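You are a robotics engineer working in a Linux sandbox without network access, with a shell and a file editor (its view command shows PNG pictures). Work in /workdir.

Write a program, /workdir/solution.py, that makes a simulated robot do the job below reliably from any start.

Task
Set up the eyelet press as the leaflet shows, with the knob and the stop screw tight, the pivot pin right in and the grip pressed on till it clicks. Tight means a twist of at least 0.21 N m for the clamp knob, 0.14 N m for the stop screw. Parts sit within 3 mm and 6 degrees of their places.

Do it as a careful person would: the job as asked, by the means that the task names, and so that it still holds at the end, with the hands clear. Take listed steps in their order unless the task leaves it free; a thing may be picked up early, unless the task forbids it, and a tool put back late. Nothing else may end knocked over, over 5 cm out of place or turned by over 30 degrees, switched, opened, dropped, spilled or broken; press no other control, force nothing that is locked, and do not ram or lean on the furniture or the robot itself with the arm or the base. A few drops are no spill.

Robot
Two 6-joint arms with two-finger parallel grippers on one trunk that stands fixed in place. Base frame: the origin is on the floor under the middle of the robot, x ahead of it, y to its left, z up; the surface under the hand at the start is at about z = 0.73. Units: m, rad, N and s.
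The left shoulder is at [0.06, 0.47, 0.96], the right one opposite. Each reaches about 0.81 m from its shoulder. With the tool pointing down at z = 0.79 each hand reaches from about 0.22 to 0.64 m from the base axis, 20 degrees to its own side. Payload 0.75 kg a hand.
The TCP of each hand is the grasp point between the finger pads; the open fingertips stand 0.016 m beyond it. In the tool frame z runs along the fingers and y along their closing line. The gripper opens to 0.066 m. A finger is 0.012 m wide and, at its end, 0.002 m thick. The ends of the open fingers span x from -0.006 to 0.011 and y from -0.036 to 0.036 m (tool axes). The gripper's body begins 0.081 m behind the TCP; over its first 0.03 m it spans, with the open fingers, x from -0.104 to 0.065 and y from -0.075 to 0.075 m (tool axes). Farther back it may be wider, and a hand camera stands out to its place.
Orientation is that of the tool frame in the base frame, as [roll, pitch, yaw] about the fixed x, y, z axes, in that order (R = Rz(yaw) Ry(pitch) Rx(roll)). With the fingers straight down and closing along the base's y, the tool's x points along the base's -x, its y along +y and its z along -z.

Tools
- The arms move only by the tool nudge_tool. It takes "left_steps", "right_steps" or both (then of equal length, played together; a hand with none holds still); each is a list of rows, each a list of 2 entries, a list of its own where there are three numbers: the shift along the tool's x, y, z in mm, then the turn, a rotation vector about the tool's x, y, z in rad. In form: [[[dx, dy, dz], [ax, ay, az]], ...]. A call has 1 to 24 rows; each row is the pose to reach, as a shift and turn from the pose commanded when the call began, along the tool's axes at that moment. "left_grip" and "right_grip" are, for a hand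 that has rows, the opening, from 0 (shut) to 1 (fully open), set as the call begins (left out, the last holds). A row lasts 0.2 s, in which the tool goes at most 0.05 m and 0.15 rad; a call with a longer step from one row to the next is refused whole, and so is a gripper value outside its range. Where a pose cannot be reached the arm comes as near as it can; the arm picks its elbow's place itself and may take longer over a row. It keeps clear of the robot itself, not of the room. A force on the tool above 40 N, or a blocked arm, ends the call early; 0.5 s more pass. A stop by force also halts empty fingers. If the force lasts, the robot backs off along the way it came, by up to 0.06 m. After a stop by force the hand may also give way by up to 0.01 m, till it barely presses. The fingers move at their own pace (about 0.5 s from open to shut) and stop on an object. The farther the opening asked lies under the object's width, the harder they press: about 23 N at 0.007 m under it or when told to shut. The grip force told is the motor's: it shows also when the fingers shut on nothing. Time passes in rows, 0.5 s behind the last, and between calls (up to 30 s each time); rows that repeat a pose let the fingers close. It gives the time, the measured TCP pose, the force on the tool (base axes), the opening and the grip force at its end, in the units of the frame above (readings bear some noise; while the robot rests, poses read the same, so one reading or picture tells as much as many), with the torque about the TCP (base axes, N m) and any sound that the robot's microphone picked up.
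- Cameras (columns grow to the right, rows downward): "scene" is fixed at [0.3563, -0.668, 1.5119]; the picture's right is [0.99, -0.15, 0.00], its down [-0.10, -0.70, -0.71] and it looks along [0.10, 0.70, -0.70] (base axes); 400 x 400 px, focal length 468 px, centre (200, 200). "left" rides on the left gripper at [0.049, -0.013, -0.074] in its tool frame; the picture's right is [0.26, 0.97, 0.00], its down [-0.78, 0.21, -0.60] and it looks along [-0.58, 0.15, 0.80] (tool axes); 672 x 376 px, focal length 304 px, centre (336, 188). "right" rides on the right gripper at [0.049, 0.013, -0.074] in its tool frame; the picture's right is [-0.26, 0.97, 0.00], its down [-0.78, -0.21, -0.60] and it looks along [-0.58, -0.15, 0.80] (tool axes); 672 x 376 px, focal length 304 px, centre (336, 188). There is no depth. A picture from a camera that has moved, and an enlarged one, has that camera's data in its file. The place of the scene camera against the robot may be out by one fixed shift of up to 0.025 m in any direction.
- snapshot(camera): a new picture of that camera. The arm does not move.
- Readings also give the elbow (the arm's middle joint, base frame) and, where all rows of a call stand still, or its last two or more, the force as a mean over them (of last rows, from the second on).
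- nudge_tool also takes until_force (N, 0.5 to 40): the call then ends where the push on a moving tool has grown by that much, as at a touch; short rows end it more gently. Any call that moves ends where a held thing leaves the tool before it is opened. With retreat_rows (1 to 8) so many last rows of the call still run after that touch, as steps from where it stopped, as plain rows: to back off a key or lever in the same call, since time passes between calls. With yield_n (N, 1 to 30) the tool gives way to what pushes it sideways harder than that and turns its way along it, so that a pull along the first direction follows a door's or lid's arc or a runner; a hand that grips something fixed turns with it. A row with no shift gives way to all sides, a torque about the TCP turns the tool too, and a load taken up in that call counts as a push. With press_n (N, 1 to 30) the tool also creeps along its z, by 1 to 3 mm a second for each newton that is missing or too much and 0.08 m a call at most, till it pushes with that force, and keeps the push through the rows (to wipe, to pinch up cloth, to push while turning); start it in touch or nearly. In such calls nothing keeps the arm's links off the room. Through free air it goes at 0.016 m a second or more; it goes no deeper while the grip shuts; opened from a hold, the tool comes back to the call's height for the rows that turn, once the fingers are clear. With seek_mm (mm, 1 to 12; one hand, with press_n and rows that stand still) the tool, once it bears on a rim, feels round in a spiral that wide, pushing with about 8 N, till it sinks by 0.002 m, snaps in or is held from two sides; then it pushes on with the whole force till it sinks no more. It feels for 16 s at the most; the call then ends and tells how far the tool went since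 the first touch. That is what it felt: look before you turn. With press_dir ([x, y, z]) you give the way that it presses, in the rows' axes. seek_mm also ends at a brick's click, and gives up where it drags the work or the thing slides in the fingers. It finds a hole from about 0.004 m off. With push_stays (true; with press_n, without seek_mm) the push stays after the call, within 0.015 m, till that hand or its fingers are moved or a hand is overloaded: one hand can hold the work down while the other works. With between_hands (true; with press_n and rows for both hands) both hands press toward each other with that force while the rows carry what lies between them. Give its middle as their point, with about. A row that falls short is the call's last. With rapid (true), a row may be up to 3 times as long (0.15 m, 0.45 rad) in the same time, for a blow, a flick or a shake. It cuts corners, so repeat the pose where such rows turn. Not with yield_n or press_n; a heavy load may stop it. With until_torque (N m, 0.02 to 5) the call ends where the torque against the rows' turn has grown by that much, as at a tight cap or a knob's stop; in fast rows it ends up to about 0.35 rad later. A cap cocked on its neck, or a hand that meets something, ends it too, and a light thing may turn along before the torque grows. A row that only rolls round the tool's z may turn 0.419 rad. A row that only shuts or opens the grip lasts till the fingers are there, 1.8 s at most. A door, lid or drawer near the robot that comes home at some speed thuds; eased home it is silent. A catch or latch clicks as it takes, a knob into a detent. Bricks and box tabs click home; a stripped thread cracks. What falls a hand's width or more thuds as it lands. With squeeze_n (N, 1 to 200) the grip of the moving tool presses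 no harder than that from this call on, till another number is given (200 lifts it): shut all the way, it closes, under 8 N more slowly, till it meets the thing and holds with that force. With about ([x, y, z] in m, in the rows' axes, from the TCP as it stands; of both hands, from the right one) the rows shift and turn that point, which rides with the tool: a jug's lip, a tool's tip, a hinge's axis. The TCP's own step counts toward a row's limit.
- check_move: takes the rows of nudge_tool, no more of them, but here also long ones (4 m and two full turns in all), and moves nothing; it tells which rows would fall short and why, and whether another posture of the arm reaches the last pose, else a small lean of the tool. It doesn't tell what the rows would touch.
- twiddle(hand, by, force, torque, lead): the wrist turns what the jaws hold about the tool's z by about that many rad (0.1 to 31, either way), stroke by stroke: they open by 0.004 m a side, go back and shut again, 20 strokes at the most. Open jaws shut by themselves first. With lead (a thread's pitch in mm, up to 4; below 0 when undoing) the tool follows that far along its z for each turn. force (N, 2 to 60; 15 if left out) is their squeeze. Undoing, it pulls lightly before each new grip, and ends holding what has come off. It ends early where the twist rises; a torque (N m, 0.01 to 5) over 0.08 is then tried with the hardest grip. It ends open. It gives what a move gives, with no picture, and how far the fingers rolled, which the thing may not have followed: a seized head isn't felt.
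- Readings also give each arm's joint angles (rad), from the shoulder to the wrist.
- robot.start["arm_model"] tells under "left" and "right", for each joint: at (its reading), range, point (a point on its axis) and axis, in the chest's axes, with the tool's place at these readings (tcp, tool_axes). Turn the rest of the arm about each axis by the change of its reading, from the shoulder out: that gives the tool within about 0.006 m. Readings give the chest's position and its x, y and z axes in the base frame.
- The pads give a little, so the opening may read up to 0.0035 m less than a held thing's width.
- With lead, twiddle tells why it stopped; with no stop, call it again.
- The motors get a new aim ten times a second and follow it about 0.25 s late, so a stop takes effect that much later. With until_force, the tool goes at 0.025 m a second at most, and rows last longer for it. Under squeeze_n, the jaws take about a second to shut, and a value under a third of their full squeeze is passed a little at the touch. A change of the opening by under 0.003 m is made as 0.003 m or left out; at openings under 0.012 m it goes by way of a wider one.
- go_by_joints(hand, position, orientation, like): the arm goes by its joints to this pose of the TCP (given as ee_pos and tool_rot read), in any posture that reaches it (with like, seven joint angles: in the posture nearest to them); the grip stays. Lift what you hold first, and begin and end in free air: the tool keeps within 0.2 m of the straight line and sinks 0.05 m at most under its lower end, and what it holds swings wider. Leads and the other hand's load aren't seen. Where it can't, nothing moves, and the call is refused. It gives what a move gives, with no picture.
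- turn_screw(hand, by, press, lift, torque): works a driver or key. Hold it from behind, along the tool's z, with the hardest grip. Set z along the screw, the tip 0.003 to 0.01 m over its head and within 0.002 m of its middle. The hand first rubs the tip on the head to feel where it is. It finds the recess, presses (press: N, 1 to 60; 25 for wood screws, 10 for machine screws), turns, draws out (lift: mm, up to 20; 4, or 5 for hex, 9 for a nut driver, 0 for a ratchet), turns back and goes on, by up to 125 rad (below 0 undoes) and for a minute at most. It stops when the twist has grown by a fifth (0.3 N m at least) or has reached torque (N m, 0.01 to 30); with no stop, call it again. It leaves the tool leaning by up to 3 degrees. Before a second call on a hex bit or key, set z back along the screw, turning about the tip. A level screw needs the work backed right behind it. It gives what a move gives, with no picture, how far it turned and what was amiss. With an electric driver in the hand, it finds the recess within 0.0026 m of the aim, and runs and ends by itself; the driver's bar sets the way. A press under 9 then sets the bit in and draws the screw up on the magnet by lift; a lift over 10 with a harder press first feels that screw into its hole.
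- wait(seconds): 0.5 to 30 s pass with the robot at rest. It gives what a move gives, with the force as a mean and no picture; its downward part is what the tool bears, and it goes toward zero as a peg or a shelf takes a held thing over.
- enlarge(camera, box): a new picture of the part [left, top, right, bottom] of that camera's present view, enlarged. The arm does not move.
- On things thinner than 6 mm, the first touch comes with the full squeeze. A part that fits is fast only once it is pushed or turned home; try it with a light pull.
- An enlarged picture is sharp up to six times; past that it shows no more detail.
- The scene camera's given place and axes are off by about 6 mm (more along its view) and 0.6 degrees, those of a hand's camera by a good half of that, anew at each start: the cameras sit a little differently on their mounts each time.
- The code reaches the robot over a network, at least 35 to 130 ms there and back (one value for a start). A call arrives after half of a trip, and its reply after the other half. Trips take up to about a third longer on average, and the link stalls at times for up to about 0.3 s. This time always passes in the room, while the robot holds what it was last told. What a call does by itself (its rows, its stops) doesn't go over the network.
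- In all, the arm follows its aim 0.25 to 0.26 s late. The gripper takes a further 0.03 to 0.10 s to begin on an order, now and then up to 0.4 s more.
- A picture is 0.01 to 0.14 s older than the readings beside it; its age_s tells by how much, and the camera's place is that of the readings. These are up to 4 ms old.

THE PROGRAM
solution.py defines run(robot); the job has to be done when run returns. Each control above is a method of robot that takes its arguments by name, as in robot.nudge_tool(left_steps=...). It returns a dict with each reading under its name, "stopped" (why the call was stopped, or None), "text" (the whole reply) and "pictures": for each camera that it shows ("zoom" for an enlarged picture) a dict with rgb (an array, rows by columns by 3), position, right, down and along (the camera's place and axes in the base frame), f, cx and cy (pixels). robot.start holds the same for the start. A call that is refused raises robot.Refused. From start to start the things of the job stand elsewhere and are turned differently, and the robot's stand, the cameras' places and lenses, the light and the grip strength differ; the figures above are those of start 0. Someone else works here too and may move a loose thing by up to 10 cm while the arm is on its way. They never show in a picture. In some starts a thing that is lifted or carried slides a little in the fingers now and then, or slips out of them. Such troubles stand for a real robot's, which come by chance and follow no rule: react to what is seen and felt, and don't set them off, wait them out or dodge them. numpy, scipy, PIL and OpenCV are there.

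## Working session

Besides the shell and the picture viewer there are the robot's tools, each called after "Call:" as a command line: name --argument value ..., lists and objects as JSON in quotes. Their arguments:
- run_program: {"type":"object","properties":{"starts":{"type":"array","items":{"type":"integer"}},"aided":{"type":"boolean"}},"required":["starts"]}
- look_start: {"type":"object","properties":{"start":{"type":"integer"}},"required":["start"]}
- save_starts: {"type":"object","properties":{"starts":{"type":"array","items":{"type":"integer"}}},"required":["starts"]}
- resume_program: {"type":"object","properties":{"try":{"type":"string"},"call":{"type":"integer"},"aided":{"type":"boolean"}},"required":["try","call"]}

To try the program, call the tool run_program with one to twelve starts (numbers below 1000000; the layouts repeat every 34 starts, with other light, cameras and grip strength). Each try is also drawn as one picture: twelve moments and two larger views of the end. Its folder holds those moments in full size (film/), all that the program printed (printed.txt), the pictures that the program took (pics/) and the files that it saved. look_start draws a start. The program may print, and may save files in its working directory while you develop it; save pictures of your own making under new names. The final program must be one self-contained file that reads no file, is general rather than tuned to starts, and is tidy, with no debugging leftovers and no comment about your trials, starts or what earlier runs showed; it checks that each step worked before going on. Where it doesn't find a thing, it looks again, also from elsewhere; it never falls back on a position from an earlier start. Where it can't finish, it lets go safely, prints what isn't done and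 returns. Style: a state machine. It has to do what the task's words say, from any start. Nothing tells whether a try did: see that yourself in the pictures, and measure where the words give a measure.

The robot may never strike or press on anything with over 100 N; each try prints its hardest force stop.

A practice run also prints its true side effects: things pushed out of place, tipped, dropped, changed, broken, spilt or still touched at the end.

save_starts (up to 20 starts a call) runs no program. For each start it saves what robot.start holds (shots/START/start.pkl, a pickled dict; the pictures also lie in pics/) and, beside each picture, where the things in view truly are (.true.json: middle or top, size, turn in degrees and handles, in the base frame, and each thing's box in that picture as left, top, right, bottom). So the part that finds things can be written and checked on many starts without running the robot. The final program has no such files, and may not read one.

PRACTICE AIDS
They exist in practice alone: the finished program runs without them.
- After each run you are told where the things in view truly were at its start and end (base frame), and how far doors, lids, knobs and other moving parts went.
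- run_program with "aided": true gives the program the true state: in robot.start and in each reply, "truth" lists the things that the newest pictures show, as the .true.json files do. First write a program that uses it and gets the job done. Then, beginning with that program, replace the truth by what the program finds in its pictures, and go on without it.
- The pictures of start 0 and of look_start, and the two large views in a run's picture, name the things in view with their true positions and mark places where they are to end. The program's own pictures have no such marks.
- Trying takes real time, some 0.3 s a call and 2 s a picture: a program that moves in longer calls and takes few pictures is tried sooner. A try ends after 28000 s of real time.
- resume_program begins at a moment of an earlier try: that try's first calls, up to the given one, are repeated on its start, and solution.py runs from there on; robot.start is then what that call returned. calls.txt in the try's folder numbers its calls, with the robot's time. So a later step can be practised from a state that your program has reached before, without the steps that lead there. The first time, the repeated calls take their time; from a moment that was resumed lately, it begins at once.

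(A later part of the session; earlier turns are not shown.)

```bash
cd /workdir && cat src/i_sight.py
```

```text
# ----------------------------------------------------------------- looking

MIDDLE = np.array([0.46, 0.02, BENCH_Z])


def camera_pose(picture):
    axes = np.c_[picture["right"], picture["down"], picture["along"]]
    return pose(Rotation.from_matrix(axes).as_matrix(), picture["position"])


def nearer_hand(point):
    return "left" if point[1] > 0 else "right"


class Cell:
    """The two arms, and what is known about the things before them."""

    def __init__(self, robot):
        self.robot, self.calibration = robot, Calibration()
        self.arms = {hand: Arm(robot, hand, self.calibration) for hand in HANDS}
        self.things, self.certainty, self.held, self.neutral = {}, {}, {}, {}
        self.rng, self.dead_ends, self.steadying = np.random.default_rng(0), [], None

    def obstacles(self, without=()):
        known = dict(self.things)
        if self.calibration.press is None:
            known["unknown"] = pose(None, MIDDLE)
        else:
            known["press"] = self.calibration.press
        return [(SHAPES[name], T) for name, T in known.items() if name not in without]

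    def held_points(self, hand):
        if hand not in self.held:
            return None
        name, T = self.held[hand]
        return apply(T, SHAPES[name].P[::len(SHAPES[name].P) // 120])

    def body(self, hand):
        return body_balls(hand, self.arms[hand].angles(), self.arms[hand].width, self.held_points(hand))

    def space(self, hand):
        width = self.arms[hand].width if hand in self.held else max(self.arms[hand].width, self.arms[hand].opening)
        return Space(hand, self.obstacles(), width, self.held_points(hand), self.body(OTHER[hand]))

    def travel(self, hand, q, margin=0.025):
        """Takes an arm to a posture through free space."""
        path = self.space(hand).route(self.arms[hand].angles(), q, margin)
        if path is None:
            raise Trouble("the " + hand + " arm finds no free way")
        self.arms[hand].follow(path)

    def park(self, hand):
        if hand != self.steadying and norm(self.arms[hand].angles() - PARKED) > 0.2:
            self.travel(hand, PARKED)

    def look(self, hand, point=None, radius=0.05):
        """A picture from a hand's camera, enlarged round a point if one is given."""
        arm = self.arms[hand]
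        if point is None:
            picture = self.robot.snapshot(camera=hand)["pictures"][hand]
        else:
            lens = self.robot.start["pictures"][hand]
            size, c = np.array(lens["rgb"].shape[1::-1]), apply(inv(arm.camera()), point)
            depth = max(c[2], 0.02)
            span = np.rint(size * np.clip(2 * radius * lens["f"] / depth / size[1], 1 / 6, 1))
            corner = np.clip(np.rint(np.array([lens["cx"], lens["cy"]]) + lens["f"] * c[:2] / depth - span / 2), 0, size - span)
            picture = self.robot.enlarge(camera=hand, box=np.r_[corner, corner + span].astype(int).tolist())["pictures"]["zoom"]
        arm.read_pose(camera_pose(picture) @ inv(CAMERA[hand]))
        return View(picture, arm.camera(), [(jaws_shape(arm.width), inv(self.calibration.mount[hand]))])

    def screens(self, hand, without=()):
        """Everything that may stand between a hand's camera and what it looks at."""
        other = self.arms[OTHER[hand]]
        held = [(SHAPES[name], self.arms[h].tool() @ T) for h, (name, T) in self.held.items() if name not in without]
        solid = self.obstacles(tuple(without) + ("unknown", "clutter", "backdrop"))
        return solid + held + [(jaws_shape(other.width), other.tool()), (SHAPES["palm"], other.tool())]

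    def vantage(self, hand, point, distance, side=EZ, firmness=3.0, without=(), room=0.035):
        """A posture from which the hand's camera sees a point, as nearly as may be from that side."""
        mount, here, options = self.calibration.mount[hand], self.arms[hand].angles(), []
        gaze = unit((0.5 * SIDE[hand], -0.3, 1) if hand in self.held else (0, -0.22, 1))
        for _ in range(1500):
            R = tool_axes(heading(point - SHOULDER[hand]) + self.rng.uniform(-1.7, 1.7), self.rng.uniform(-0.6, 1.6))
            R = R @ rot(EZ * self.rng.normal() * 0.8)
            sight, stretch = R @ mount[:3, :3] @ gaze, self.rng.uniform(-0.1, 0.9) ** 3
            q = inverse(hand, pose(R, point - R @ mount[:3, 3] - sight * distance * (1 + stretch)))
            if comfortable(q, 0.05):
                options.append((firmness * norm(sight + unit(side)) + 2 * stretch + 0.25 * norm(q - here), q))
        space, screens = self.space(hand), self.screens(hand, without)
        around = point + np.vstack([np.eye(3), -np.eye(3)[:2]]) * 0.006
        for _, q in sorted(options, key=lambda option: option[0]):
            eye = (forward(hand, q) @ mount)[:3, 3]
            if space.room(q) > room and not any(s.hides(apply(inv(T), around), apply(inv(T), eye), 0).any() for s, T in screens):
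                return q
        return None

    def visit(self, hand, *args, **options):
        q = self.vantage(hand, *args, **options)
        if q is not None:
            self.travel(hand, q)
        return q is not None

    def measure_mount(self, hand, views):
        """Finds where the camera sits on the hand from how it sees the fingers."""
        jaws = jaws_shape(self.arms[hand].width)
        views = [view.moved(CAMERA[hand], ()) for view in views]
        starts = [pose(None, d) for d in itertools.product(np.arange(-10, 11, 2) * MM, repeat=3)]
        starts = best_of([(views[-1].match(jaws, T, blur=4), T) for T in starts], 8)
        fit = max((fit_edges(jaws, T, views[-2:], spread(0.008, 0.005), (), (7, 4, 2), UPRIGHT, 200) for T in starts),
                  key=lambda f: f.support)
        fit = fit_edges(jaws, fit.T, views, spread(0.008, 0.006), (), (2, 1.5, 1), UPRIGHT)
        if fit.support > 0.45:
            self.calibration.mount[hand] = inv(fit.T) @ CAMERA[hand]
            self.calibration.mount_seen[hand] = (self.calibration.mount[hand], spread(0.0003, 0.004))
        note("mount", hand, fit.support, fit.T[:3, 3] / MM)

    def search_press(self, hand, view):
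        """Tries the press on each large blue patch of a picture."""
        press, fits = SHAPES["press"], [Fit(UPRIGHT)]
        _, red, yellow = tints(cv2.blur(view.rgb, (3, 3)), self.neutral[hand])
        for centre, _ in blobs((red < -0.2) & (yellow < -0.08), 250)[:3]:
            spot, guesses = view.on_level(centre, BENCH_Z + 0.045), []
            if norm(spot - MIDDLE) < 0.45:
                for yaw in np.arange(-64, 73, 8) * DEG:
                    R = rot(EZ * yaw)
                    guesses.append(slid(view, press, pose(R, spot - R @ (-0.005, 0.025, 0.045)), 30))
                fits += [fit_edges(press, T, [view], spread(0.02, 0.08), (), (8, 6, 4, 3, 2, 1.5, 1), most=400)
                         for T in best_of(guesses, 5)]
        return max(fits, key=lambda f: f.support * min(1, f.count / 200))

    def sight_press(self, hand, views, rough=False):
        """Fits the press in pictures taken from one posture and so corrects the calibration and the pictures' pose."""
        arm, press, T = self.arms[hand], SHAPES["press"], self.calibration.press
        others = self.screens(hand, ["press"])
        fit = fit_edges(press, T, views[:1], spread(0.003, 0.012), others, (5, 3, 2), most=400)
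        if rough or fit.support < 0.55:
            eye, axis = views[0].T[:3, 3], views[0].T[:3, 2]
            guesses = [slid(views[0], press, shifted(turned(T, axis * roll * DEG, eye), axis * depth), 55 if rough else 25, others, 2.5)
                       for roll in ((-7.5, -5, -2.5, 0, 2.5, 5, 7.5) if rough else (0,)) for depth in (-0.01, 0, 0.01)]
            fit = max([fit] + [fit_edges(press, G, views[:1], spread(0.02, 0.08), others, (8, 6, 4, 3, 2), most=400)
                               for G in best_of(guesses, 4 if rough else 2)], key=lambda f: f.support)
        fit = fit_edges(press, fit.T, views, spread(0.005, 0.03), others, (2.5, 1.5, 1))
        good = fit.support > 0.5 and fit.count > 100
        note("press", hand, fit.support, fit.count, (apply(fit.T, (0, 0, 0.08)) - apply(T, (0, 0, 0.08))) / MM)
        show("press", views[0], [(press, fit.T)], others, not good)
        if good:
            self.calibration.add(hand, arm.q, views[0].T, fit)
            for view in views:
                view.T = arm.camera()
        return good

    def find_press(self, hand):
        """Looks down on the bench from high up until the press is made out."""
        views = []
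        for x, y in ((0, 0), (0, -0.15), (0, 0.15), (-0.1, 0), (0.08, 0)):
            spot = MIDDLE + (x, y, 0) if self.calibration.press is None else self.calibration.press[:3, 3] + (x / 2, y / 2, 0)
            if self.visit(hand, spot, 0.44, (-0.35, -0.15 * SIDE[hand], 1), without=["press"]):
                views.append(self.look(hand))
                self.neutral[hand] = bench_colour(views[-1])
                self.measure_mount(hand, views[-2:])
                view = views[-1].moved(self.arms[hand].camera(), [(jaws_shape(OPEN), inv(self.calibration.mount[hand]))])
                fit = self.search_press(hand, view)
                note("search", hand, fit.support, fit.count)
                show("search", view, [(SHAPES["press"], fit.T)])
                if fit.support > 0.52 and fit.count > 150:
                    self.calibration.add(hand, self.arms[hand].q, view.T, fit)
                    return
        raise Trouble("the press was not found")

    def calibrate(self, hand):
        """Views the press from several sides, from afar at first."""
        seen, views = 0, []
        for distance, side in ((0.4, (-0.8, 0.5, 1)), (0.36, (0, 0.6, 1)), (0.33, (-0.7, -0.3, 1)), (0.28, (-0.1, 0, 1)),
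                               (0.26, (-0.2, 1.2, 1)), (0.24, (-1.2, 0.8, 1)), (0.24, (-1.1, -0.3, 1))):
            spot = apply(self.calibration.press, (-0.01, 0.01, 0.07))
            if self.visit(hand, spot, distance, np.multiply(side, (1, -SIDE[hand], 1)), without=["press"], room=0.045):
                views.append(self.look(hand))
                seen += self.sight_press(hand, views[-1:], rough=seen < 3)
        if seen < 4:
            raise Trouble("the " + hand + " camera does not make out the press")
        self.measure_mount(hand, views[-5:])
        self.calibration.solve()

    def roam(self, centre, spread_by):
        """Yields hands and their pictures, each aimed at the part of the bench that has been seen least so far."""
        cells = np.array([(x, y, BENCH_Z + 0.018) for x in np.arange(0.16, 0.76, 0.02) for y in np.arange(-0.56, 0.62, 0.02)])
        local = apply(inv(self.calibration.press), cells)
        cells = cells[on_workplace(local) & (SHAPES["press"].distance(local) > 0)]
        want = np.exp(-0.5 * (np.linalg.norm((cells - centre)[:, :2], axis=1) / spread_by) ** 2)
        near = np.exp(-0.5 * (cdist(cells, cells) / 0.07) ** 2).astype(np.float32)
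        while True:
            k = (near @ want).argmax()
            hand = nearer_hand(cells[k] + self.rng.uniform(-0.04, 0.04))
            self.park(OTHER[hand])
            away = unit((cells[k] - self.calibration.press[:3, 3]) * (1, 1, 0))
            want *= 1 - 0.3 * near[k]
            if self.visit(hand, cells[k], 0.34, EZ + 0.2 * away + self.rng.normal(size=3) * 0.15, without=SHAPES):
                view = self.look(hand)
                close = np.linalg.norm(cells - view.T[:3, 3], axis=1) < 0.47
                want[close & view.open_to(cells, self.screens(hand, self.things), 0.004)] *= 0.15
                yield hand, view

    def record(self, name, fit):
        """Keeps a sight of a resting thing, joined with the last one and set down on what it lies on."""
        fit = Fit(fit.T, loosened(fit.info, 0.0003, 0.004), fit.support, fit.count)
        if name in self.things and name in self.certainty:
            fit = fused(fit, Fit(self.things[name], loosened(self.certainty[name], 0.001, 0.008)))
        T, centre = fit.T, middle(name, fit.T)
        for axis in T[:3, :3].T[::-1][:3 if name in ("shoe", "lever") + BOARDS else 1]:
            square = EZ * np.sign(axis[2]) if abs(axis[2]) > 0.7 else unit(axis * (1, 1, 0))
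            turn = swing(axis, square)
            if norm(turn) < (8 * DEG if abs(axis[2]) > 0.7 and name in TURNED else 2 * DEG):
                T = turned(T, turn, centre)
                if abs(axis[2]) > 0.7:
                    break
        fall = floor_under(centre, self.obstacles([name])) - lowest(name, T)
        cover = np.linalg.inv(fit.info)
        if abs(fall) < 0.002 + min(2 * math.sqrt(cover[2, 2]), 0.004) or name in BOARDS:
            T = shifted(T, cover[:3, 2] / (cover[2, 2] + 0.0002 ** 2) * fall)
        note("record", name, merit(fit), middle(name, T) / MM, T[:3, 2], fall / MM)
        self.things[name], self.certainty[name] = T, fit.info

    def credible(self, hand, name, fit, view, least=0.5):
        """Whether a fit has the edges and the colour of a thing, and lies where a thing can lie."""
        centre = middle(name, fit.T)
        share = colour_share(name, fit.T, view, self.neutral[hand])
        clash = any(shape.distance(apply(inv(T), [centre]))[0] < 0 for shape, T in self.obstacles((name, "clutter", "backdrop") + BOARDS))
        note("try", name, merit(fit), fit.count, share, clash, centre / MM, (lowest(name, fit.T) - BENCH_Z) / MM)
        return (merit(fit) > least and share > (0.2 if name == "pin" else 0.4) and (name in BOARDS or not clash)
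                and -0.016 < lowest(name, fit.T) - BENCH_Z < 0.045)

    def leads(self, hand, view, name):
        """Pixels of a picture where something that is not yet known might be that thing."""
        press, found = self.calibration.press, []
        if TINTS[name] is not STEEL:
            known = self.screens(hand, () if name in BOARDS else BOARDS + ("press",))
            mask = tinted(name, cv2.blur(view.rgb, (3, 3)), self.neutral[hand]) & ~view.fingers() & ~view.cover(known, 2)
            mask &= darker(view) if name in ("knob", "grip", "shoe") else True
            area = (SHAPES[name].radius * view.f / (view.T[2, 3] - BENCH_Z)) ** 2
            found = [uv for uv, size in blobs(mask, 0.12 * area, 5) if size < 6 * area]
        if TINTS[name] is STEEL or name in ("shoe", "knob"):
            found += list(oddities(view, self.screens(hand), press)[:5])
        spots = [view.on_level(uv, BENCH_Z + 0.015) for uv in found]
        return [spot for spot in spots if on_workplace(apply(inv(press), spot)) and norm(spot - view.T[:3, 3]) < 0.55][:7]

    def scan(self, hand, view, names):
        """Searches a picture for things, enlarging the small ones; gives (name, fit) pairs, the likeliest first."""
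        others, enlarged, found = self.screens(hand), [], []
        for name in names:
            radius = SHAPES[name].radius
            for spot in self.leads(hand, view, name):
                if sum(norm(spot - place) < 0.015 for tried, place in self.dead_ends if tried == name) > 1:
                    continue
                close = view if radius > 0.03 else next((v for place, v in enlarged if norm(place - spot) < 0.01), None)
                if close is None:
                    close = self.look(hand, spot, 0.045)
                    enlarged.append((spot, close))
                fit = recognise(name, close, close.project(spot)[0], min(radius, 0.09), others)
                show(name + "_try", close, [(SHAPES[name], fit.T)], others)
                if self.credible(hand, name, fit, close, 0.42):
                    found.append((merit(fit), (name, fit)))
                    if merit(fit) > 0.62:
                        break
                self.dead_ends.append((name, spot))
        return best_of(found, 12)

    def confirm(self, name, fit):
        """Goes to where a thing seemed to be and recognises it afresh."""
        shape, spot = SHAPES[name], middle(name, fit.T)
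        hand = nearer_hand(spot)
        self.park(OTHER[hand])
        for _ in range(2):
            side = EZ + (0.3 if name in BOARDS else 0.7) * unit((SHOULDER[hand] - spot) * (1, 1, 0))
            if not self.visit(hand, spot, 0.2 + 1.4 * shape.radius, side, without=BOARDS + ("shoe",)):
                return False
            view, others = self.look(hand, spot, shape.radius * 1.3 + 0.02), self.screens(hand)
            rivals = [n for n in (BOARDS if name in BOARDS else [name]) if n not in self.things]
            name, fit = max(((n, recognise(n, view, view.project(spot)[0], 0.012 + shape.radius * 0.6, others)) for n in rivals),
                            key=lambda pair: merit(pair[1]))
            show(name + "_conf", view, [(SHAPES[name], fit.T)], others)
            if not self.credible(hand, name, fit, view, 0.45):
                return False
            spot = middle(name, fit.T)
            if merit(fit) > 0.54 and view.open_to(apply(fit.T, SHAPES[name].P[::20])).mean() > 0.75:
                self.record(name, fit)
                for part, (board, T) in STOWED.items():
                    if board == name:
                        self.things.setdefault(part, self.things[name] @ T)
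                return True
        return False

    def survey(self, names, centre, spread_by, views=14):
        """Looks about the bench, first round a centre, until the things are found; gives those that were not."""
        self.dead_ends = []
        pictures = itertools.islice(self.roam(centre, spread_by), views)
        while missing := [name for name in names if name not in self.things]:
            hand, view = next(pictures, (None, None))
            if view is None:
                break
            show("survey", view)
            for name, fit in self.scan(hand, view, missing):
                if name not in self.things:
                    self.confirm(name, fit)
        return missing

    def sharpen(self, hand, name):
        """Looks closely at a resting thing; tells whether it is still about where it was."""
        shape, T, others = SHAPES[name], self.things[name], self.screens(hand, [name])
        view = self.look(hand, middle(name, T), shape.radius + 0.018)
        rough = view.crop(middle(name, T), shape.radius + 0.02, 2200)
        starts = [T @ pose(rot(EZ * a * DEG)) for a in SPINS.get(name, (0,))]
        fits = []
        for start in starts + [slid(rough, shape, S, 18, others)[1] for S in starts]:
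            start = fit_edges(shape, start, [rough], looseness(name, start, 0.003, 0.002, 0.03), others, (4, 3, 2), most=300).T
            fits.append(fit_edges(shape, start, [view], looseness(name, start, 0.003, 0.002, 0.03), others, (3, 2, 1.3)))
        fit = max(fits, key=lambda f: merit(f) - 5 * norm(middle(name, f.T) - middle(name, T)))
        if merit(fit) < 0.62 and not (name in STOWED and merit(fit) > 0.45):
            again = recognise(name, view, view.project(middle(name, T))[0], 0.02, others)
            if merit(again) > merit(fit) + 0.07 and self.credible(hand, name, again, view):
                fit = again
        show("sharp_" + name, view, [(shape, fit.T)], others)
        if merit(fit) > 0.42:
            self.record(name, fit)
        return merit(fit) > 0.42

    def inspect(self, hand, view=None):
        """Measures how a part sits in the fingers; tells whether it was made out there."""
        arm, (name, held) = self.arms[hand], self.held[hand]
        shape = SHAPES[name]
        view = view or self.look(hand, middle(name, arm.tool() @ held), shape.radius + 0.014)
        tool, others = arm.tool(), self.screens(hand, [name])

        def refit(T, widths):
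            prior = spread((0.003, 0.0006, 0.003), (0.03, 0.2, 0.03), tool[:3, :3])
            if name in SPINS:
                spin = np.r_[0, 0, 0, T[:3, 2]]
                prior = np.linalg.inv(np.linalg.inv(prior) + 0.4 * np.outer(spin, spin))
            return fit_edges(shape, T, [view], pinned(prior, T, apply(tool, PINCH)), others, widths, most=400)

        T = tool @ held
        fit = max((refit(T, widths) for widths in ((12, 7, 4, 2.5, 2), (4, 2.5, 2))), key=merit)
        if merit(fit) < 0.6:
            rough = view.crop(apply(tool, PINCH), 2 * shape.radius + 0.01, 2500)
            starts = [turned(T, tool[:3, 1] * a * DEG, apply(tool, PINCH)) for a in range(-90, 91, 5)]
            starts = best_of([slid(rough, shape, S, 20, others) for S in starts], 5)
            again = max((refit(S, (7, 4, 2.5, 2)) for S in starts), key=merit)
            fit = again if merit(again) > merit(fit) + 0.03 else fit
        now = inv(tool) @ fit.T
        note("inspect", name, merit(fit), fit.count, (middle(name, now) - middle(name, held)) / MM, swing(held[:3, 2], now[:3, 2]) / DEG, arm.width / MM)
        show("held_" + name, view, [(shape, fit.T)], others)
        if merit(fit) > 0.35:
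            self.held[hand], self.certainty[name] = (name, now), fit.info
        return merit(fit) > 0.35
```

```bash
cd /workdir && cat src/j_hold.py src/k_work.py src/l_fit.py
```

```text
# --------------------------------------------------------- choosing a grasp

class Seat:
    """A part's place in the press's frame, what it goes into and which way, and where (mm before the place) it does so."""

    def __init__(self, host, R, place, way, entry, rim, release=0, hands=HANDS):
        self.host, self.T, self.way, self.hands = host, pose(R, np.multiply(place, MM)), unit(way), hands
        self.entry, self.rim, self.release = entry * MM, rim * MM, release * MM

    def before(self, frame, distance):
        return frame @ shifted(self.T, -self.way * distance)


NOTCH = 7.5
FORWARD = rot(-EZ * 90 * DEG) @ LEVEL
SEATS = {"shoe": Seat("press", None, (0.4, 0, 14.3), EX, 62, 56), "die": Seat("shoe", None, (0.4, 0, 14.2), -EZ, 13, 9.3, 1),
         "knob": Seat("shoe", None, (-59.8, 0, 5.6), -EZ, 22, 18, 6), "screw": Seat("press", None, (0, -38, 111), -EZ, 13, 9, 6),
         "spring": Seat("press", None, (0, 0, 120), -EZ, 7, 3), "ram": Seat("press", None, (0, 0, 46), -EZ, 106, 100),
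         "lever": Seat("press", FORWARD, (0, 44, 164), (0, 1, -0.17), 29, 24, hands=["right"]),
         "pin": Seat("press", rot(EZ * math.pi) @ LEVEL, (14.5, 44, 164), EX, 33, 29, hands=["left"]),
         "grip": Seat("lever", FORWARD, (0, -94, 164), EY, 41, 36.5)}
# Where each part may be pinched: how far along it (mm), its width there (mm), and the cost of that choice.
PINCHES = {"shoe": [(-50, 29.8, 0), (-60, 29.8, 2), (-35, 29.8, 0), (-20, 29.8, 1)],
           "die": [(15, 22, 0), (17.5, 22, 0.5), (12, 22, 1.5), (4, 12.3, 4)],
           "knob": [(32.5, 27.2, 0), (35.5, 27.2, 1.5), (29, 27.2, 2), (11, 5.4, 7)],
           "screw": [(28, 21.2, 0), (31, 21.2, 2), (15, 10.5, 5)], "spring": [(17, 21.5, 0)],
           "ram": [(105, 26, 0), (70, 13.9, 4)], "lever": [(78, 12.1, 0), (92, 12.1, 4), (80, 15.3, 1), (95, 15.3, 4)],
           "pin": [(39.5, 17.8, 0), (43, 17.8, 1.5)], "grip": [(31, 21.3, 0), (42, 21.3, 2)]}
DEPTHS = {"shoe": (13,), "lever": (7, 11.5, 13.5)}


class Hold:
    """A way to hold a part: the part's pose G in the tool's frame, and its width between the fingers."""

    def __init__(self, G, width, cost=0.0, firm=False):
        self.G, self.width, self.cost, self.firm = G, width, cost, firm


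@lru_cache(maxsize=None)
def holds(name):
    """The ways to pinch a part; those that keep its leading end from the hand's camera cost more."""
    found = []
    for (along, width, cost), lean in itertools.product(PINCHES[name], range(-170, 171, 10)):
        for depth, yaw in itertools.product(DEPTHS.get(name, (7, 11.5)), (0,) if name in TURNED else (0, math.pi)):
            R, pinch = tool_axes(yaw, lean * DEG), np.array([0, 0, along], float)
            if name == "lever":
                R = rot(EZ * 90 * DEG * (width > 13)) @ LEVEL @ R
            if name == "shoe":
                pinch = np.array([along, 0, 3.5 * math.cos(lean * DEG) + 5.6 * abs(math.sin(lean * DEG)) + 2.9])
            G = inv(pose(R, (pinch - R @ (2.2, 0, depth)) * MM))
            balls = hand_balls("left", round(width) + 2)
            if (name in TURNED or abs(lean) <= 70) and (SHAPES[name].distance(apply(inv(G), balls[:, :3])) > balls[:, 3]).all():
                tip = apply(inv(CAMERA["left"]), G[:3, 3] + G[:3, 0] * 0.02 * (name == "shoe"))
                blind = 4 * (abs(tip[1]) > 0.55 * tip[2])
                ideal = 70 if name in ("pin", "grip") else 0
                found.append(Hold(G, width * MM, cost + blind + 0.2 * (depth - 7) + ((abs(lean) - ideal) / 70) ** 2,
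                                  cost == 0 and depth == 7 and abs(lean) <= 70))
    return found


def flipped(T):
    """The spring's pose, end for end."""
    return T @ pose(rot(EX * math.pi), (0, 0, 0.026))


def alike(name, T, step=15):
    """All the poses in which a part looks the same as in T."""
    if name not in TURNED:
        return [T] + [T @ pose(rot(EZ * math.pi))] * (name == "lever")
    R = rot(EZ * heading(T[:3, 2])) @ rot(EY * math.acos(np.clip(T[2, 2], -1, 1)))
    poses = [pose(R @ rot(EZ * spin * DEG), T[:3, 3]) for spin in np.arange(0, 360, step)]
    return poses + [flipped(P) for P in poses if name == "spring"]


def matched(name, T, like):
    """Of the poses in which a part looks the same as in T, the one nearest to another."""
    if name not in TURNED:
        return min(alike(name, T), key=lambda P: norm(gap(P, like)[1]))
    if name == "spring" and T[:3, 2] @ like[:3, 2] < 0:
        T = flipped(T)
    return pose(rot(swing(like[:3, 2], T[:3, 2])) @ like[:3, :3], T[:3, 3])


class Place:
    """A pose P of a part, the shifts by which it gets clear, the hands that may serve it and how far their jaws may slant.

    A part that is let go there comes to rest at the place that it settles to.
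    """

    def __init__(self, P, exits, hands=HANDS, slant=0.1, seated=False, goal=False, settles=None):
        self.P, self.exits, self.hands, self.slant = P, exits, hands, slant
        self.seated, self.goal, self.settles = seated, goal or seated, settles or self


class Stance:
    """The tool's pose T where a hand takes a part from a place or leaves it there."""

    def __init__(self, hand, hold, T, place):
        self.hand, self.hold, self.T, self.place = hand, hold, T, place
        self.q = inverse(hand, T)
        self.cost = strain(self.q) + (0 if place.seated else 8 * T[2, 1] ** 2)
        self.checked, self.opening, self.back = False, OPEN, EZ

    def passage(self, space, shifts, width):
        """The worst cost met when the tool is shifted so."""
        worst, last = 0.0, self.q
        for d in shifts:
            q = inverse(self.hand, shifted(self.T, d))
            if not comfortable(q) or np.abs(q - last).max() > 0.8:
                return math.inf
            worst, last = max(worst, space.crowding(q, width) + strain(q) - strain(self.q)), q
            if worst == math.inf:
                break
        return worst

    def check(self, space):
        """Adds the cost of nearby things, and settles how wide the fingers open and how the empty hand comes and goes."""
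        self.checked = True
        extra, self.opening = min((space.crowding(self.q, self.hold.width + gap) + cost, self.hold.width + gap)
                                  for gap, cost in ((0.02, 0), (0.012, 0.5), (0.007, 2)))
        if extra < math.inf:
            ways = [(-self.T[:3, 2], 0), (unit(EZ - self.T[:3, 1] * self.T[2, 1]), 0.7)]
            coming, self.back = min(((self.passage(space, np.outer((0.012, 0.03, 0.06), way), self.opening) + cost, way)
                                     for way, cost in ways), key=lambda option: option[0])
            stops = [np.zeros(3)] + self.place.exits
            shifts = [d for a, b in zip(stops, stops[1:]) for d in np.linspace(a, b, int(norm(b - a) / 0.025) + 2)]
            extra += (coming + self.passage(space, shifts, self.hold.width)) / 2
        self.cost += extra


def cheapest_chain(name, places, spaces, held=None):
    """The cost and the stances, taking and leaving by turns, that bring a part from the first place, or a hand, to a goal.

    Stances are checked against the surroundings only when they come into question.
    """
    grips = [held] * bool(held) + [(hand, hold) for hand in spaces for hold in holds(name)]
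    table = {}
    for i, place in enumerate(places):
        poses = np.array(alike(name, place.P))
        for k, (hand, hold) in enumerate(grips):
            served = hand in place.hands and (place.settles is place or hold.width < 0.014)
            tools = poses[:len(poses) * served] @ inv(hold.G)
            slant = 0.8 if held and k == 0 else place.slant
            tools = tools[(tools[:, 2, 2] < (0.2 if place.seated else -0.3)) & (np.abs(tools[:, 2, 1]) < slant)]
            table[i, k] = sorted((Stance(hand, hold, T, place) for T in tools), key=lambda stance: stance.cost)
    onward = np.array([math.inf if place.goal else 0 for place in places])
    source = [places.index(place.settles) for place in places]
    costs = np.array([[table[i, k][0].cost if table[i, k] else math.inf for k in range(len(grips))] for i in range(len(places))])
    fees = np.array([hold.cost + 7 for _, hold in grips])
    while True:
        in_hand = [np.r_[0, np.full(len(grips) - 1, math.inf)] if held else costs[0] + fees]
        lying = [(in_hand[0] + costs).min(1)]
        for _ in range(3):
            in_hand.append(((lying[-1] + onward)[:, None] + costs[source]).min(0) + fees)
            lying.append((in_hand[-1] + costs).min(1))
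        total, moves, place = min((lying[n][i], n, i) for n in range(4) for i in np.flatnonzero(onward))
        if total == math.inf:
            return total, []
        cells = []
        for n in range(moves, -1, -1):
            k = (in_hand[n] + costs[place]).argmin()
            cells.append((place, k))
            place = (lying[n - 1] + onward + costs[source, k]).argmin() if n else 0
            cells += [(source[place], k)] * bool(n or not held)
        cell = next((cell for cell in cells[-1:] + cells if not table[cell][0].checked), None)
        if cell is None:
            return total, [table[cell][0] for cell in cells[::-1]]
        table[cell][0].check(spaces[grips[cell[1]][0]])
        table[cell].sort(key=lambda stance: stance.cost)
        costs[cell] = table[cell][0].cost


def best_sweep(name, P, spaces):
    """The stances, in clockwise order, of the longest easy stroke that turns a part which stands at P."""
    best = (math.inf, [])
    for hand, hold in [(hand, hold) for hand in spaces for hold in holds(name) if hold.firm]:
        ring = [Stance(hand, hold, A @ inv(hold.G), Place(P, [], seated=True)) for A in alike(name, P, NOTCH)[::-1]]
        costs = [s.cost + spaces[hand].crowding(s.q, hold.width + 0.012) if s.cost < best[0] else math.inf for s in ring]
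        for first in range(len(ring)):
            worst = costs[first]
            for n in range(1, 19):
                last, worst = (first + n) % len(ring), max(worst, costs[(first + n) % len(ring)])
                if worst == math.inf or np.abs(ring[last].q - ring[last - 1].q).max() > 0.5:
                    break
                cost = worst + 4 * (1 + hold.G[2, 2]) + 70 / n
                if cost < best[0]:
                    best = (cost, (ring * 2)[first:first + n + 1])
    return best[1]


# ------------------------------------------------------------------ handling

LIFT = EZ * 0.035
# The tilts in which a part may be put down on the bench.
LAID = {"shoe": (0,), "die": (0, 62), "knob": (90, 180), "screw": (90, 180), "spring": (0, 90), "ram": (86,), "lever": (90,),
        "pin": (85, 180), "grip": (90,)}


class Handler(Cell):
    """Takes parts up and puts them down."""

    def __init__(self, robot):
        super().__init__(robot)
        self.fitted, self.trodden, self.last_seen = [], np.zeros((0, 2)), {}

    def frame(self, name):
        """The press's pose as it is implied by what a part goes into."""
        host, press = SEATS[name].host, self.calibration.press
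        if host not in self.fitted:
            return press
        return matched(host, self.things[host], press @ SEATS[host].T) @ inv(SEATS[host].T)

    def ground(self):
        """The edges of the stretch of bench on which things have been seen to stand."""
        corners = [apply(T, np.vstack(SHAPES[n].pieces)[::3])[:, :2] for n, T in self.things.items() if n in RESTS]
        corners += [self.trodden, apply(self.calibration.press, [(-0.2, -0.12, 0), (-0.2, 0.25, 0), (0.05, 0, 0)])[:, :2]]
        hull = ConvexHull(np.vstack(corners))
        self.trodden = hull.points[hull.vertices]
        return hull.equations

    def stations(self, name, count, goal):
        """Places where a part may be put down: at so many clear spots for each hand, and as many for both."""
        edges, shape = self.ground(), SHAPES[name]
        taken = self.obstacles([name])
        if name != "shoe" and "shoe" not in self.fitted:
            taken.append((SHAPES["shoe"], shifted(SEATS["shoe"].before(self.calibration.press, 0.08), -EZ * 0.014)))

        def room(P):
            inside = -(P[:, :2] @ edges[:, :2].T + edges[:, 2]).max(1)
            return np.min([s.distance(apply(inv(T), P)) for s, T in taken] + [3 * inside + 0.06], axis=0)

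        cells = np.array([(x, y, BENCH_Z + 0.005) for x in np.arange(0.25, 0.62, 0.01) for y in np.arange(-0.4, 0.45, 0.01)])
        tight = np.maximum(0.07 + shape.radius - room(cells), 0) ** 2 * 40
        reach = [np.abs(np.linalg.norm((cells - SHOULDER[hand])[:, :2], axis=1) - 0.42) for hand in HANDS]
        turns = [rot(EZ * yaw * DEG) @ rot(EY * tilt * DEG) for tilt in LAID[name]
                 for yaw in range(0, 360, 30 if tilt % 180 or name == "shoe" else 360)]
        places = []
        for far in (reach + [np.maximum(*reach)]) * count:
            spot = cells[(tight + far).argmin()]
            tight += 10 * (np.linalg.norm(cells - spot, axis=1) < 0.055)
            for R in turns:
                if room(apply(laid(name, R, spot), shape.P[::len(shape.P) // 60])).min() > 0.008:
                    places.append(Place(laid(name, R, spot), [LIFT], goal=goal))
                    for roll in (-1, 1) * (name == "lever" and not goal):
                        places.append(Place(laid(name, R @ rot(EZ * roll * 90 * DEG), spot), [LIFT]))
                        tipped = shifted(laid(name, R @ rot(EZ * roll * 52 * DEG), spot), EZ * 0.005)
                        places.append(Place(tipped, [LIFT], slant=0.8, settles=places[-1]))
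        return places

    def plan(self, name, aside=False, without=(), counts=(0, 1, 4)):
        """Stances that bring a part to its seat, or only out of the way; more places on the bench are tried as need be."""
        frame, seat = self.frame(name), SEATS[name]
        held = next(((hand, Hold(G, self.arms[hand].width + 0.001)) for hand, (n, G) in self.held.items() if n == name), None)
        spaces = {hand: Space(hand, self.obstacles((name,) + tuple(without)), OPEN, None, self.body(OTHER[hand]) if self.steadying else None)
                  for hand in HANDS if self.held.get(hand, [name])[0] == name}
        out, chain = frame[:3, :3] @ seat.way * (seat.release - seat.entry), []
        for count in counts:
            places = [] if held else [Place(self.things[name], [LIFT + EZ * 0.015 * (name == "ram")], slant=0.75)]
            places += self.stations(name, count, aside)
            if not aside:
                places.append(Place(seat.before(frame, seat.release), [out] + [out + EZ * 0.02] * (name == "shoe"), seat.hands, 2, True))
            if any(place.goal for place in places):
                cost, chain = cheapest_chain(name, places, spaces, held)
                if cost < (18, 36)[count > 0] - 8 * bool(held):
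                    break
        return chain

    def aimed(self, name, stance):
        """The tool's pose for a stance, by the latest sight of the part."""
        return matched(name, self.things[name], stance.T @ stance.hold.G) @ inv(stance.hold.G)

    def lose(self, name):
        self.last_seen[name] = middle(name, self.things.pop(name))
        self.certainty.pop(name, None)
        raise Trouble("the " + name + " is not where it was")

    def take(self, name, stance):
        """Comes to a part in two stages, looking at each, grips it and lifts it."""
        hand, arm, T = stance.hand, self.arms[stance.hand], stance.T
        self.park(OTHER[hand])
        arm.opening = OPEN
        self.travel(hand, inverse(hand, shifted(T, stance.back * 0.06)))
        for distance in (0.024, 0):
            if not self.sharpen(hand, name):
                self.lose(name)
            T = self.aimed(name, stance)
            if norm(gap(T, stance.T)[0]) > 0.006 or norm(gap(T, stance.T)[1]) > 10 * DEG:
                raise Trouble("the " + name + " lies otherwise than was thought")
            arm.opening = stance.opening
            arm.line(shifted(T, stance.back * (distance + 0.002)))
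        arm.settle(T, PINCH, (0.0015, 0.0015, 0.001))
        note("at part", (inv(T) @ arm.tool())[:3, 3] / MM)
        before = inv(arm.tool()) @ self.things[name]
        arm.grip(0)
        note("gripped", name, arm.width / MM, arm.reply[hand + "_finger_force"])
        if abs(arm.width - stance.hold.width) > 0.005:
            arm.grip(stance.opening)
            arm.line(shifted(T, stance.back * 0.06))
            raise Trouble("the fingers missed the " + name)
        self.held[hand] = (name, shifted(before, EY * (middle(name, stance.hold.G) - middle(name, before))[1]))
        del self.things[name]
        arm.line(*[shifted(T, d) for d in stance.place.exits], free=False)
        self.check_held(hand)

    def check_held(self, hand, view=None):
        """Makes sure that a part is still in the fingers, and measures how it sits there."""
        arm, (name, G) = self.arms[hand], self.held[hand]
        if arm.width < 0.003 or not self.inspect(hand, view):
            raise Trouble("the " + name + " has slipped")

    def let_go(self, stance):
        """Opens the fingers and draws the hand away."""
        arm = self.arms[stance.hand]
        name, G = self.held.pop(stance.hand)
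        self.things[name] = arm.tool() @ G
        self.certainty.pop(name, None)
        arm.relax()
        arm.grip(stance.opening)
        arm.line(shifted(arm.tool(), stance.back * 0.06), pace=0.012)

    def carried(self, hand, P, like):
        """The tool's pose, near like, that gives the held part the pose P."""
        name, G = self.held[hand]
        return matched(name, P, like @ G) @ inv(G)

    def put(self, stance):
        """Lays the held part on the bench."""
        hand, arm, P = stance.hand, self.arms[stance.hand], stance.T @ stance.hold.G
        name = self.held[hand][0]
        self.travel(hand, inverse(hand, shifted(stance.T, stance.place.exits[-1])))
        self.check_held(hand)
        T = self.carried(hand, P, stance.T)
        arm.line(shifted(T, EZ * 0.004))
        arm.line(shifted(T, -EZ * 0.0005), pace=0.003, free=False)
        self.let_go(stance)
        self.things[name] = matched(name, stance.place.settles.P, self.things[name])
        if not self.sharpen(hand, name):
            self.lose(name)


# ------------------------------------------------------------------- fitting

COARSE_TO_FINE = (14, 8, 5, 3, 2, 1.5)


class Fitter(Handler):
    """Brings parts into their seats."""

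    def __init__(self, robot):
        super().__init__(robot)
        self.drift, self.drift_doubt = np.zeros(3), np.eye(3)

    def target(self, stance, distance, frame=None):
        """The tool's pose that holds the part so far before its seat."""
        name = self.held[stance.hand][0]
        place = SEATS[name].before(self.frame(name) if frame is None else frame, distance)
        return shifted(self.carried(stance.hand, place, stance.T), self.drift)

    def misfit(self, hand):
        """How far the held part is from its seat: along its way in, and across it."""
        name, G = self.held[hand]
        frame, seat = self.frame(name), SEATS[name]
        way, place = frame[:3, :3] @ seat.way, shifted(frame @ seat.T, self.drift)
        d = gap(matched(name, self.arms[hand].tool() @ G, place), place)[0]
        return d @ way, d - way * (d @ way)

    def fit_near(self, eye, view, name, T, point):
        """Fits a thing whose turn is known well in an enlarged picture; gives a point's shift and its covariance."""
        prior, others = pinned(spread(0.0015, 0.006), T, point), self.screens(eye, [name])
        fit = max((fit_edges(SHAPES[name], T, [view], prior, others, widths) for widths in (COARSE_TO_FINE, COARSE_TO_FINE[2:])), key=merit)
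        ray = unit(point - view.T[:3, 3])
        cover = fit.doubt(point, 0.006) + np.outer(ray, ray) * 0.0005 ** 2 + np.eye(3) * 0.0001 ** 2
        shift = apply(fit.T @ inv(T), point) - point
        note("  near", eye, name, merit(fit), fit.count, shift @ self.calibration.press[:3, :3] / MM, np.sqrt(np.diag(cover)) / MM)
        show("near_" + name, view, [(SHAPES[name], fit.T)], others)
        return (shift, cover) if merit(fit) > 0.4 and view.inside(view.project(point)[0]) else (np.zeros(3), np.eye(3))

    def sight_seat(self, hand, eye):
        """Sees a held part and its seat in one picture, and so learns how far the arm's readings drift from the truth."""
        name, G = self.held[hand]
        seat, frame = SEATS[name], self.frame(name)
        mouth, tip = seat.before(frame, seat.rim)[:3, 3], matched(name, self.arms[hand].tool() @ G, frame @ seat.T)[:3, 3]
        centre = middle(name, self.arms[hand].tool() @ G)
        view = self.look(eye, (mouth + centre) / 2, max(0.036, norm(mouth - centre) / 2 + 0.02))
        if eye == hand:
            self.check_held(hand, view)
        elif not self.sight_press(eye, [self.look(eye), view]):
            return
        host, host_doubt = self.fit_near(eye, view, seat.host, self.things.get(seat.host, self.calibration.press), mouth)
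        part, part_doubt = self.fit_near(eye, view, name, self.arms[hand].tool() @ self.held[hand][1], tip)
        gain = self.drift_doubt @ np.linalg.inv(self.drift_doubt + host_doubt + part_doubt)
        self.drift = self.drift + gain @ (host - part - self.drift)
        self.drift_doubt = self.drift_doubt - gain @ self.drift_doubt + np.eye(3) * 0.0002 ** 2
        note("drift", self.drift @ frame[:3, :3] / MM, "off", -self.misfit(hand)[1] @ frame[:3, :3] / MM)

    def watch(self, hand):
        """Brings the other hand's camera to where it sees the held part's way in from another side."""
        name, other = self.held[hand][0], OTHER[hand]
        mouth = SEATS[name].before(self.frame(name), SEATS[name].entry + 0.004)[:3, 3]
        side = unit((SHOULDER[other] - mouth) * (1, 1, 0)) + 0.6 * EZ
        return other == self.steadying or self.visit(other, mouth, 0.17, side, without=[name], room=0.03)

    def advance(self, stance):
        """Moves a lined-up part in by steps; tells how far from its seat it came to rest."""
        arm, seat = self.arms[stance.hand], SEATS[self.held[stance.hand][0]]
        first = max(seat.rim - 0.0045, seat.release - 0.002)
        for distance in np.linspace(first, seat.release - 0.002, math.ceil((first - seat.release + 0.002) / 0.009) + 1):
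            stopped = arm.line(self.target(stance, distance), free=False, pace=0.004)
            along, across = self.misfit(stance.hand)
            note("step", distance / MM, along / MM, -across @ self.calibration.press[:3, :3] / MM)
            if stopped or along > distance + 0.0028:
                break
            self.drift = self.drift - 0.3 * across
        return along

    def insert(self, stance):
        """Lines a held part up by sight and moves it in; where it meets the rim, it is drawn back and lined up anew."""
        hand, arm, name = stance.hand, self.arms[stance.hand], self.held[stance.hand][0]
        seat, watched = SEATS[name], None
        self.drift, self.drift_doubt = np.zeros(3), np.eye(3) * 0.001 ** 2
        self.travel(hand, inverse(hand, shifted(stance.T, stance.place.exits[-1])))
        self.sight_press(hand, [self.look(hand)])
        self.check_held(hand)
        arm.line(self.target(stance, seat.entry))
        for attempt in range(10):
            self.sight_seat(hand, hand)
            if watched is None and (attempt or np.trace(self.drift_doubt) > 0.0015 ** 2):
                watched = self.watch(hand)
            if watched:
                self.sight_seat(hand, OTHER[hand])
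            self.drift = self.drift + self.rng.normal(size=3) * 0.0001 * max(attempt - 3, 0)
            arm.settle(self.target(stance, seat.entry), self.held[hand][1][:3, 3], 0.0009, 3)
            along = self.advance(stance)
            if along < seat.release + 0.0025:
                return
            arm.line(shifted(arm.tool(), self.frame(name)[:3, :3] @ seat.way * (along - seat.entry)), free=False, pace=0.006)
        raise Trouble("the " + name + " does not go in")
```

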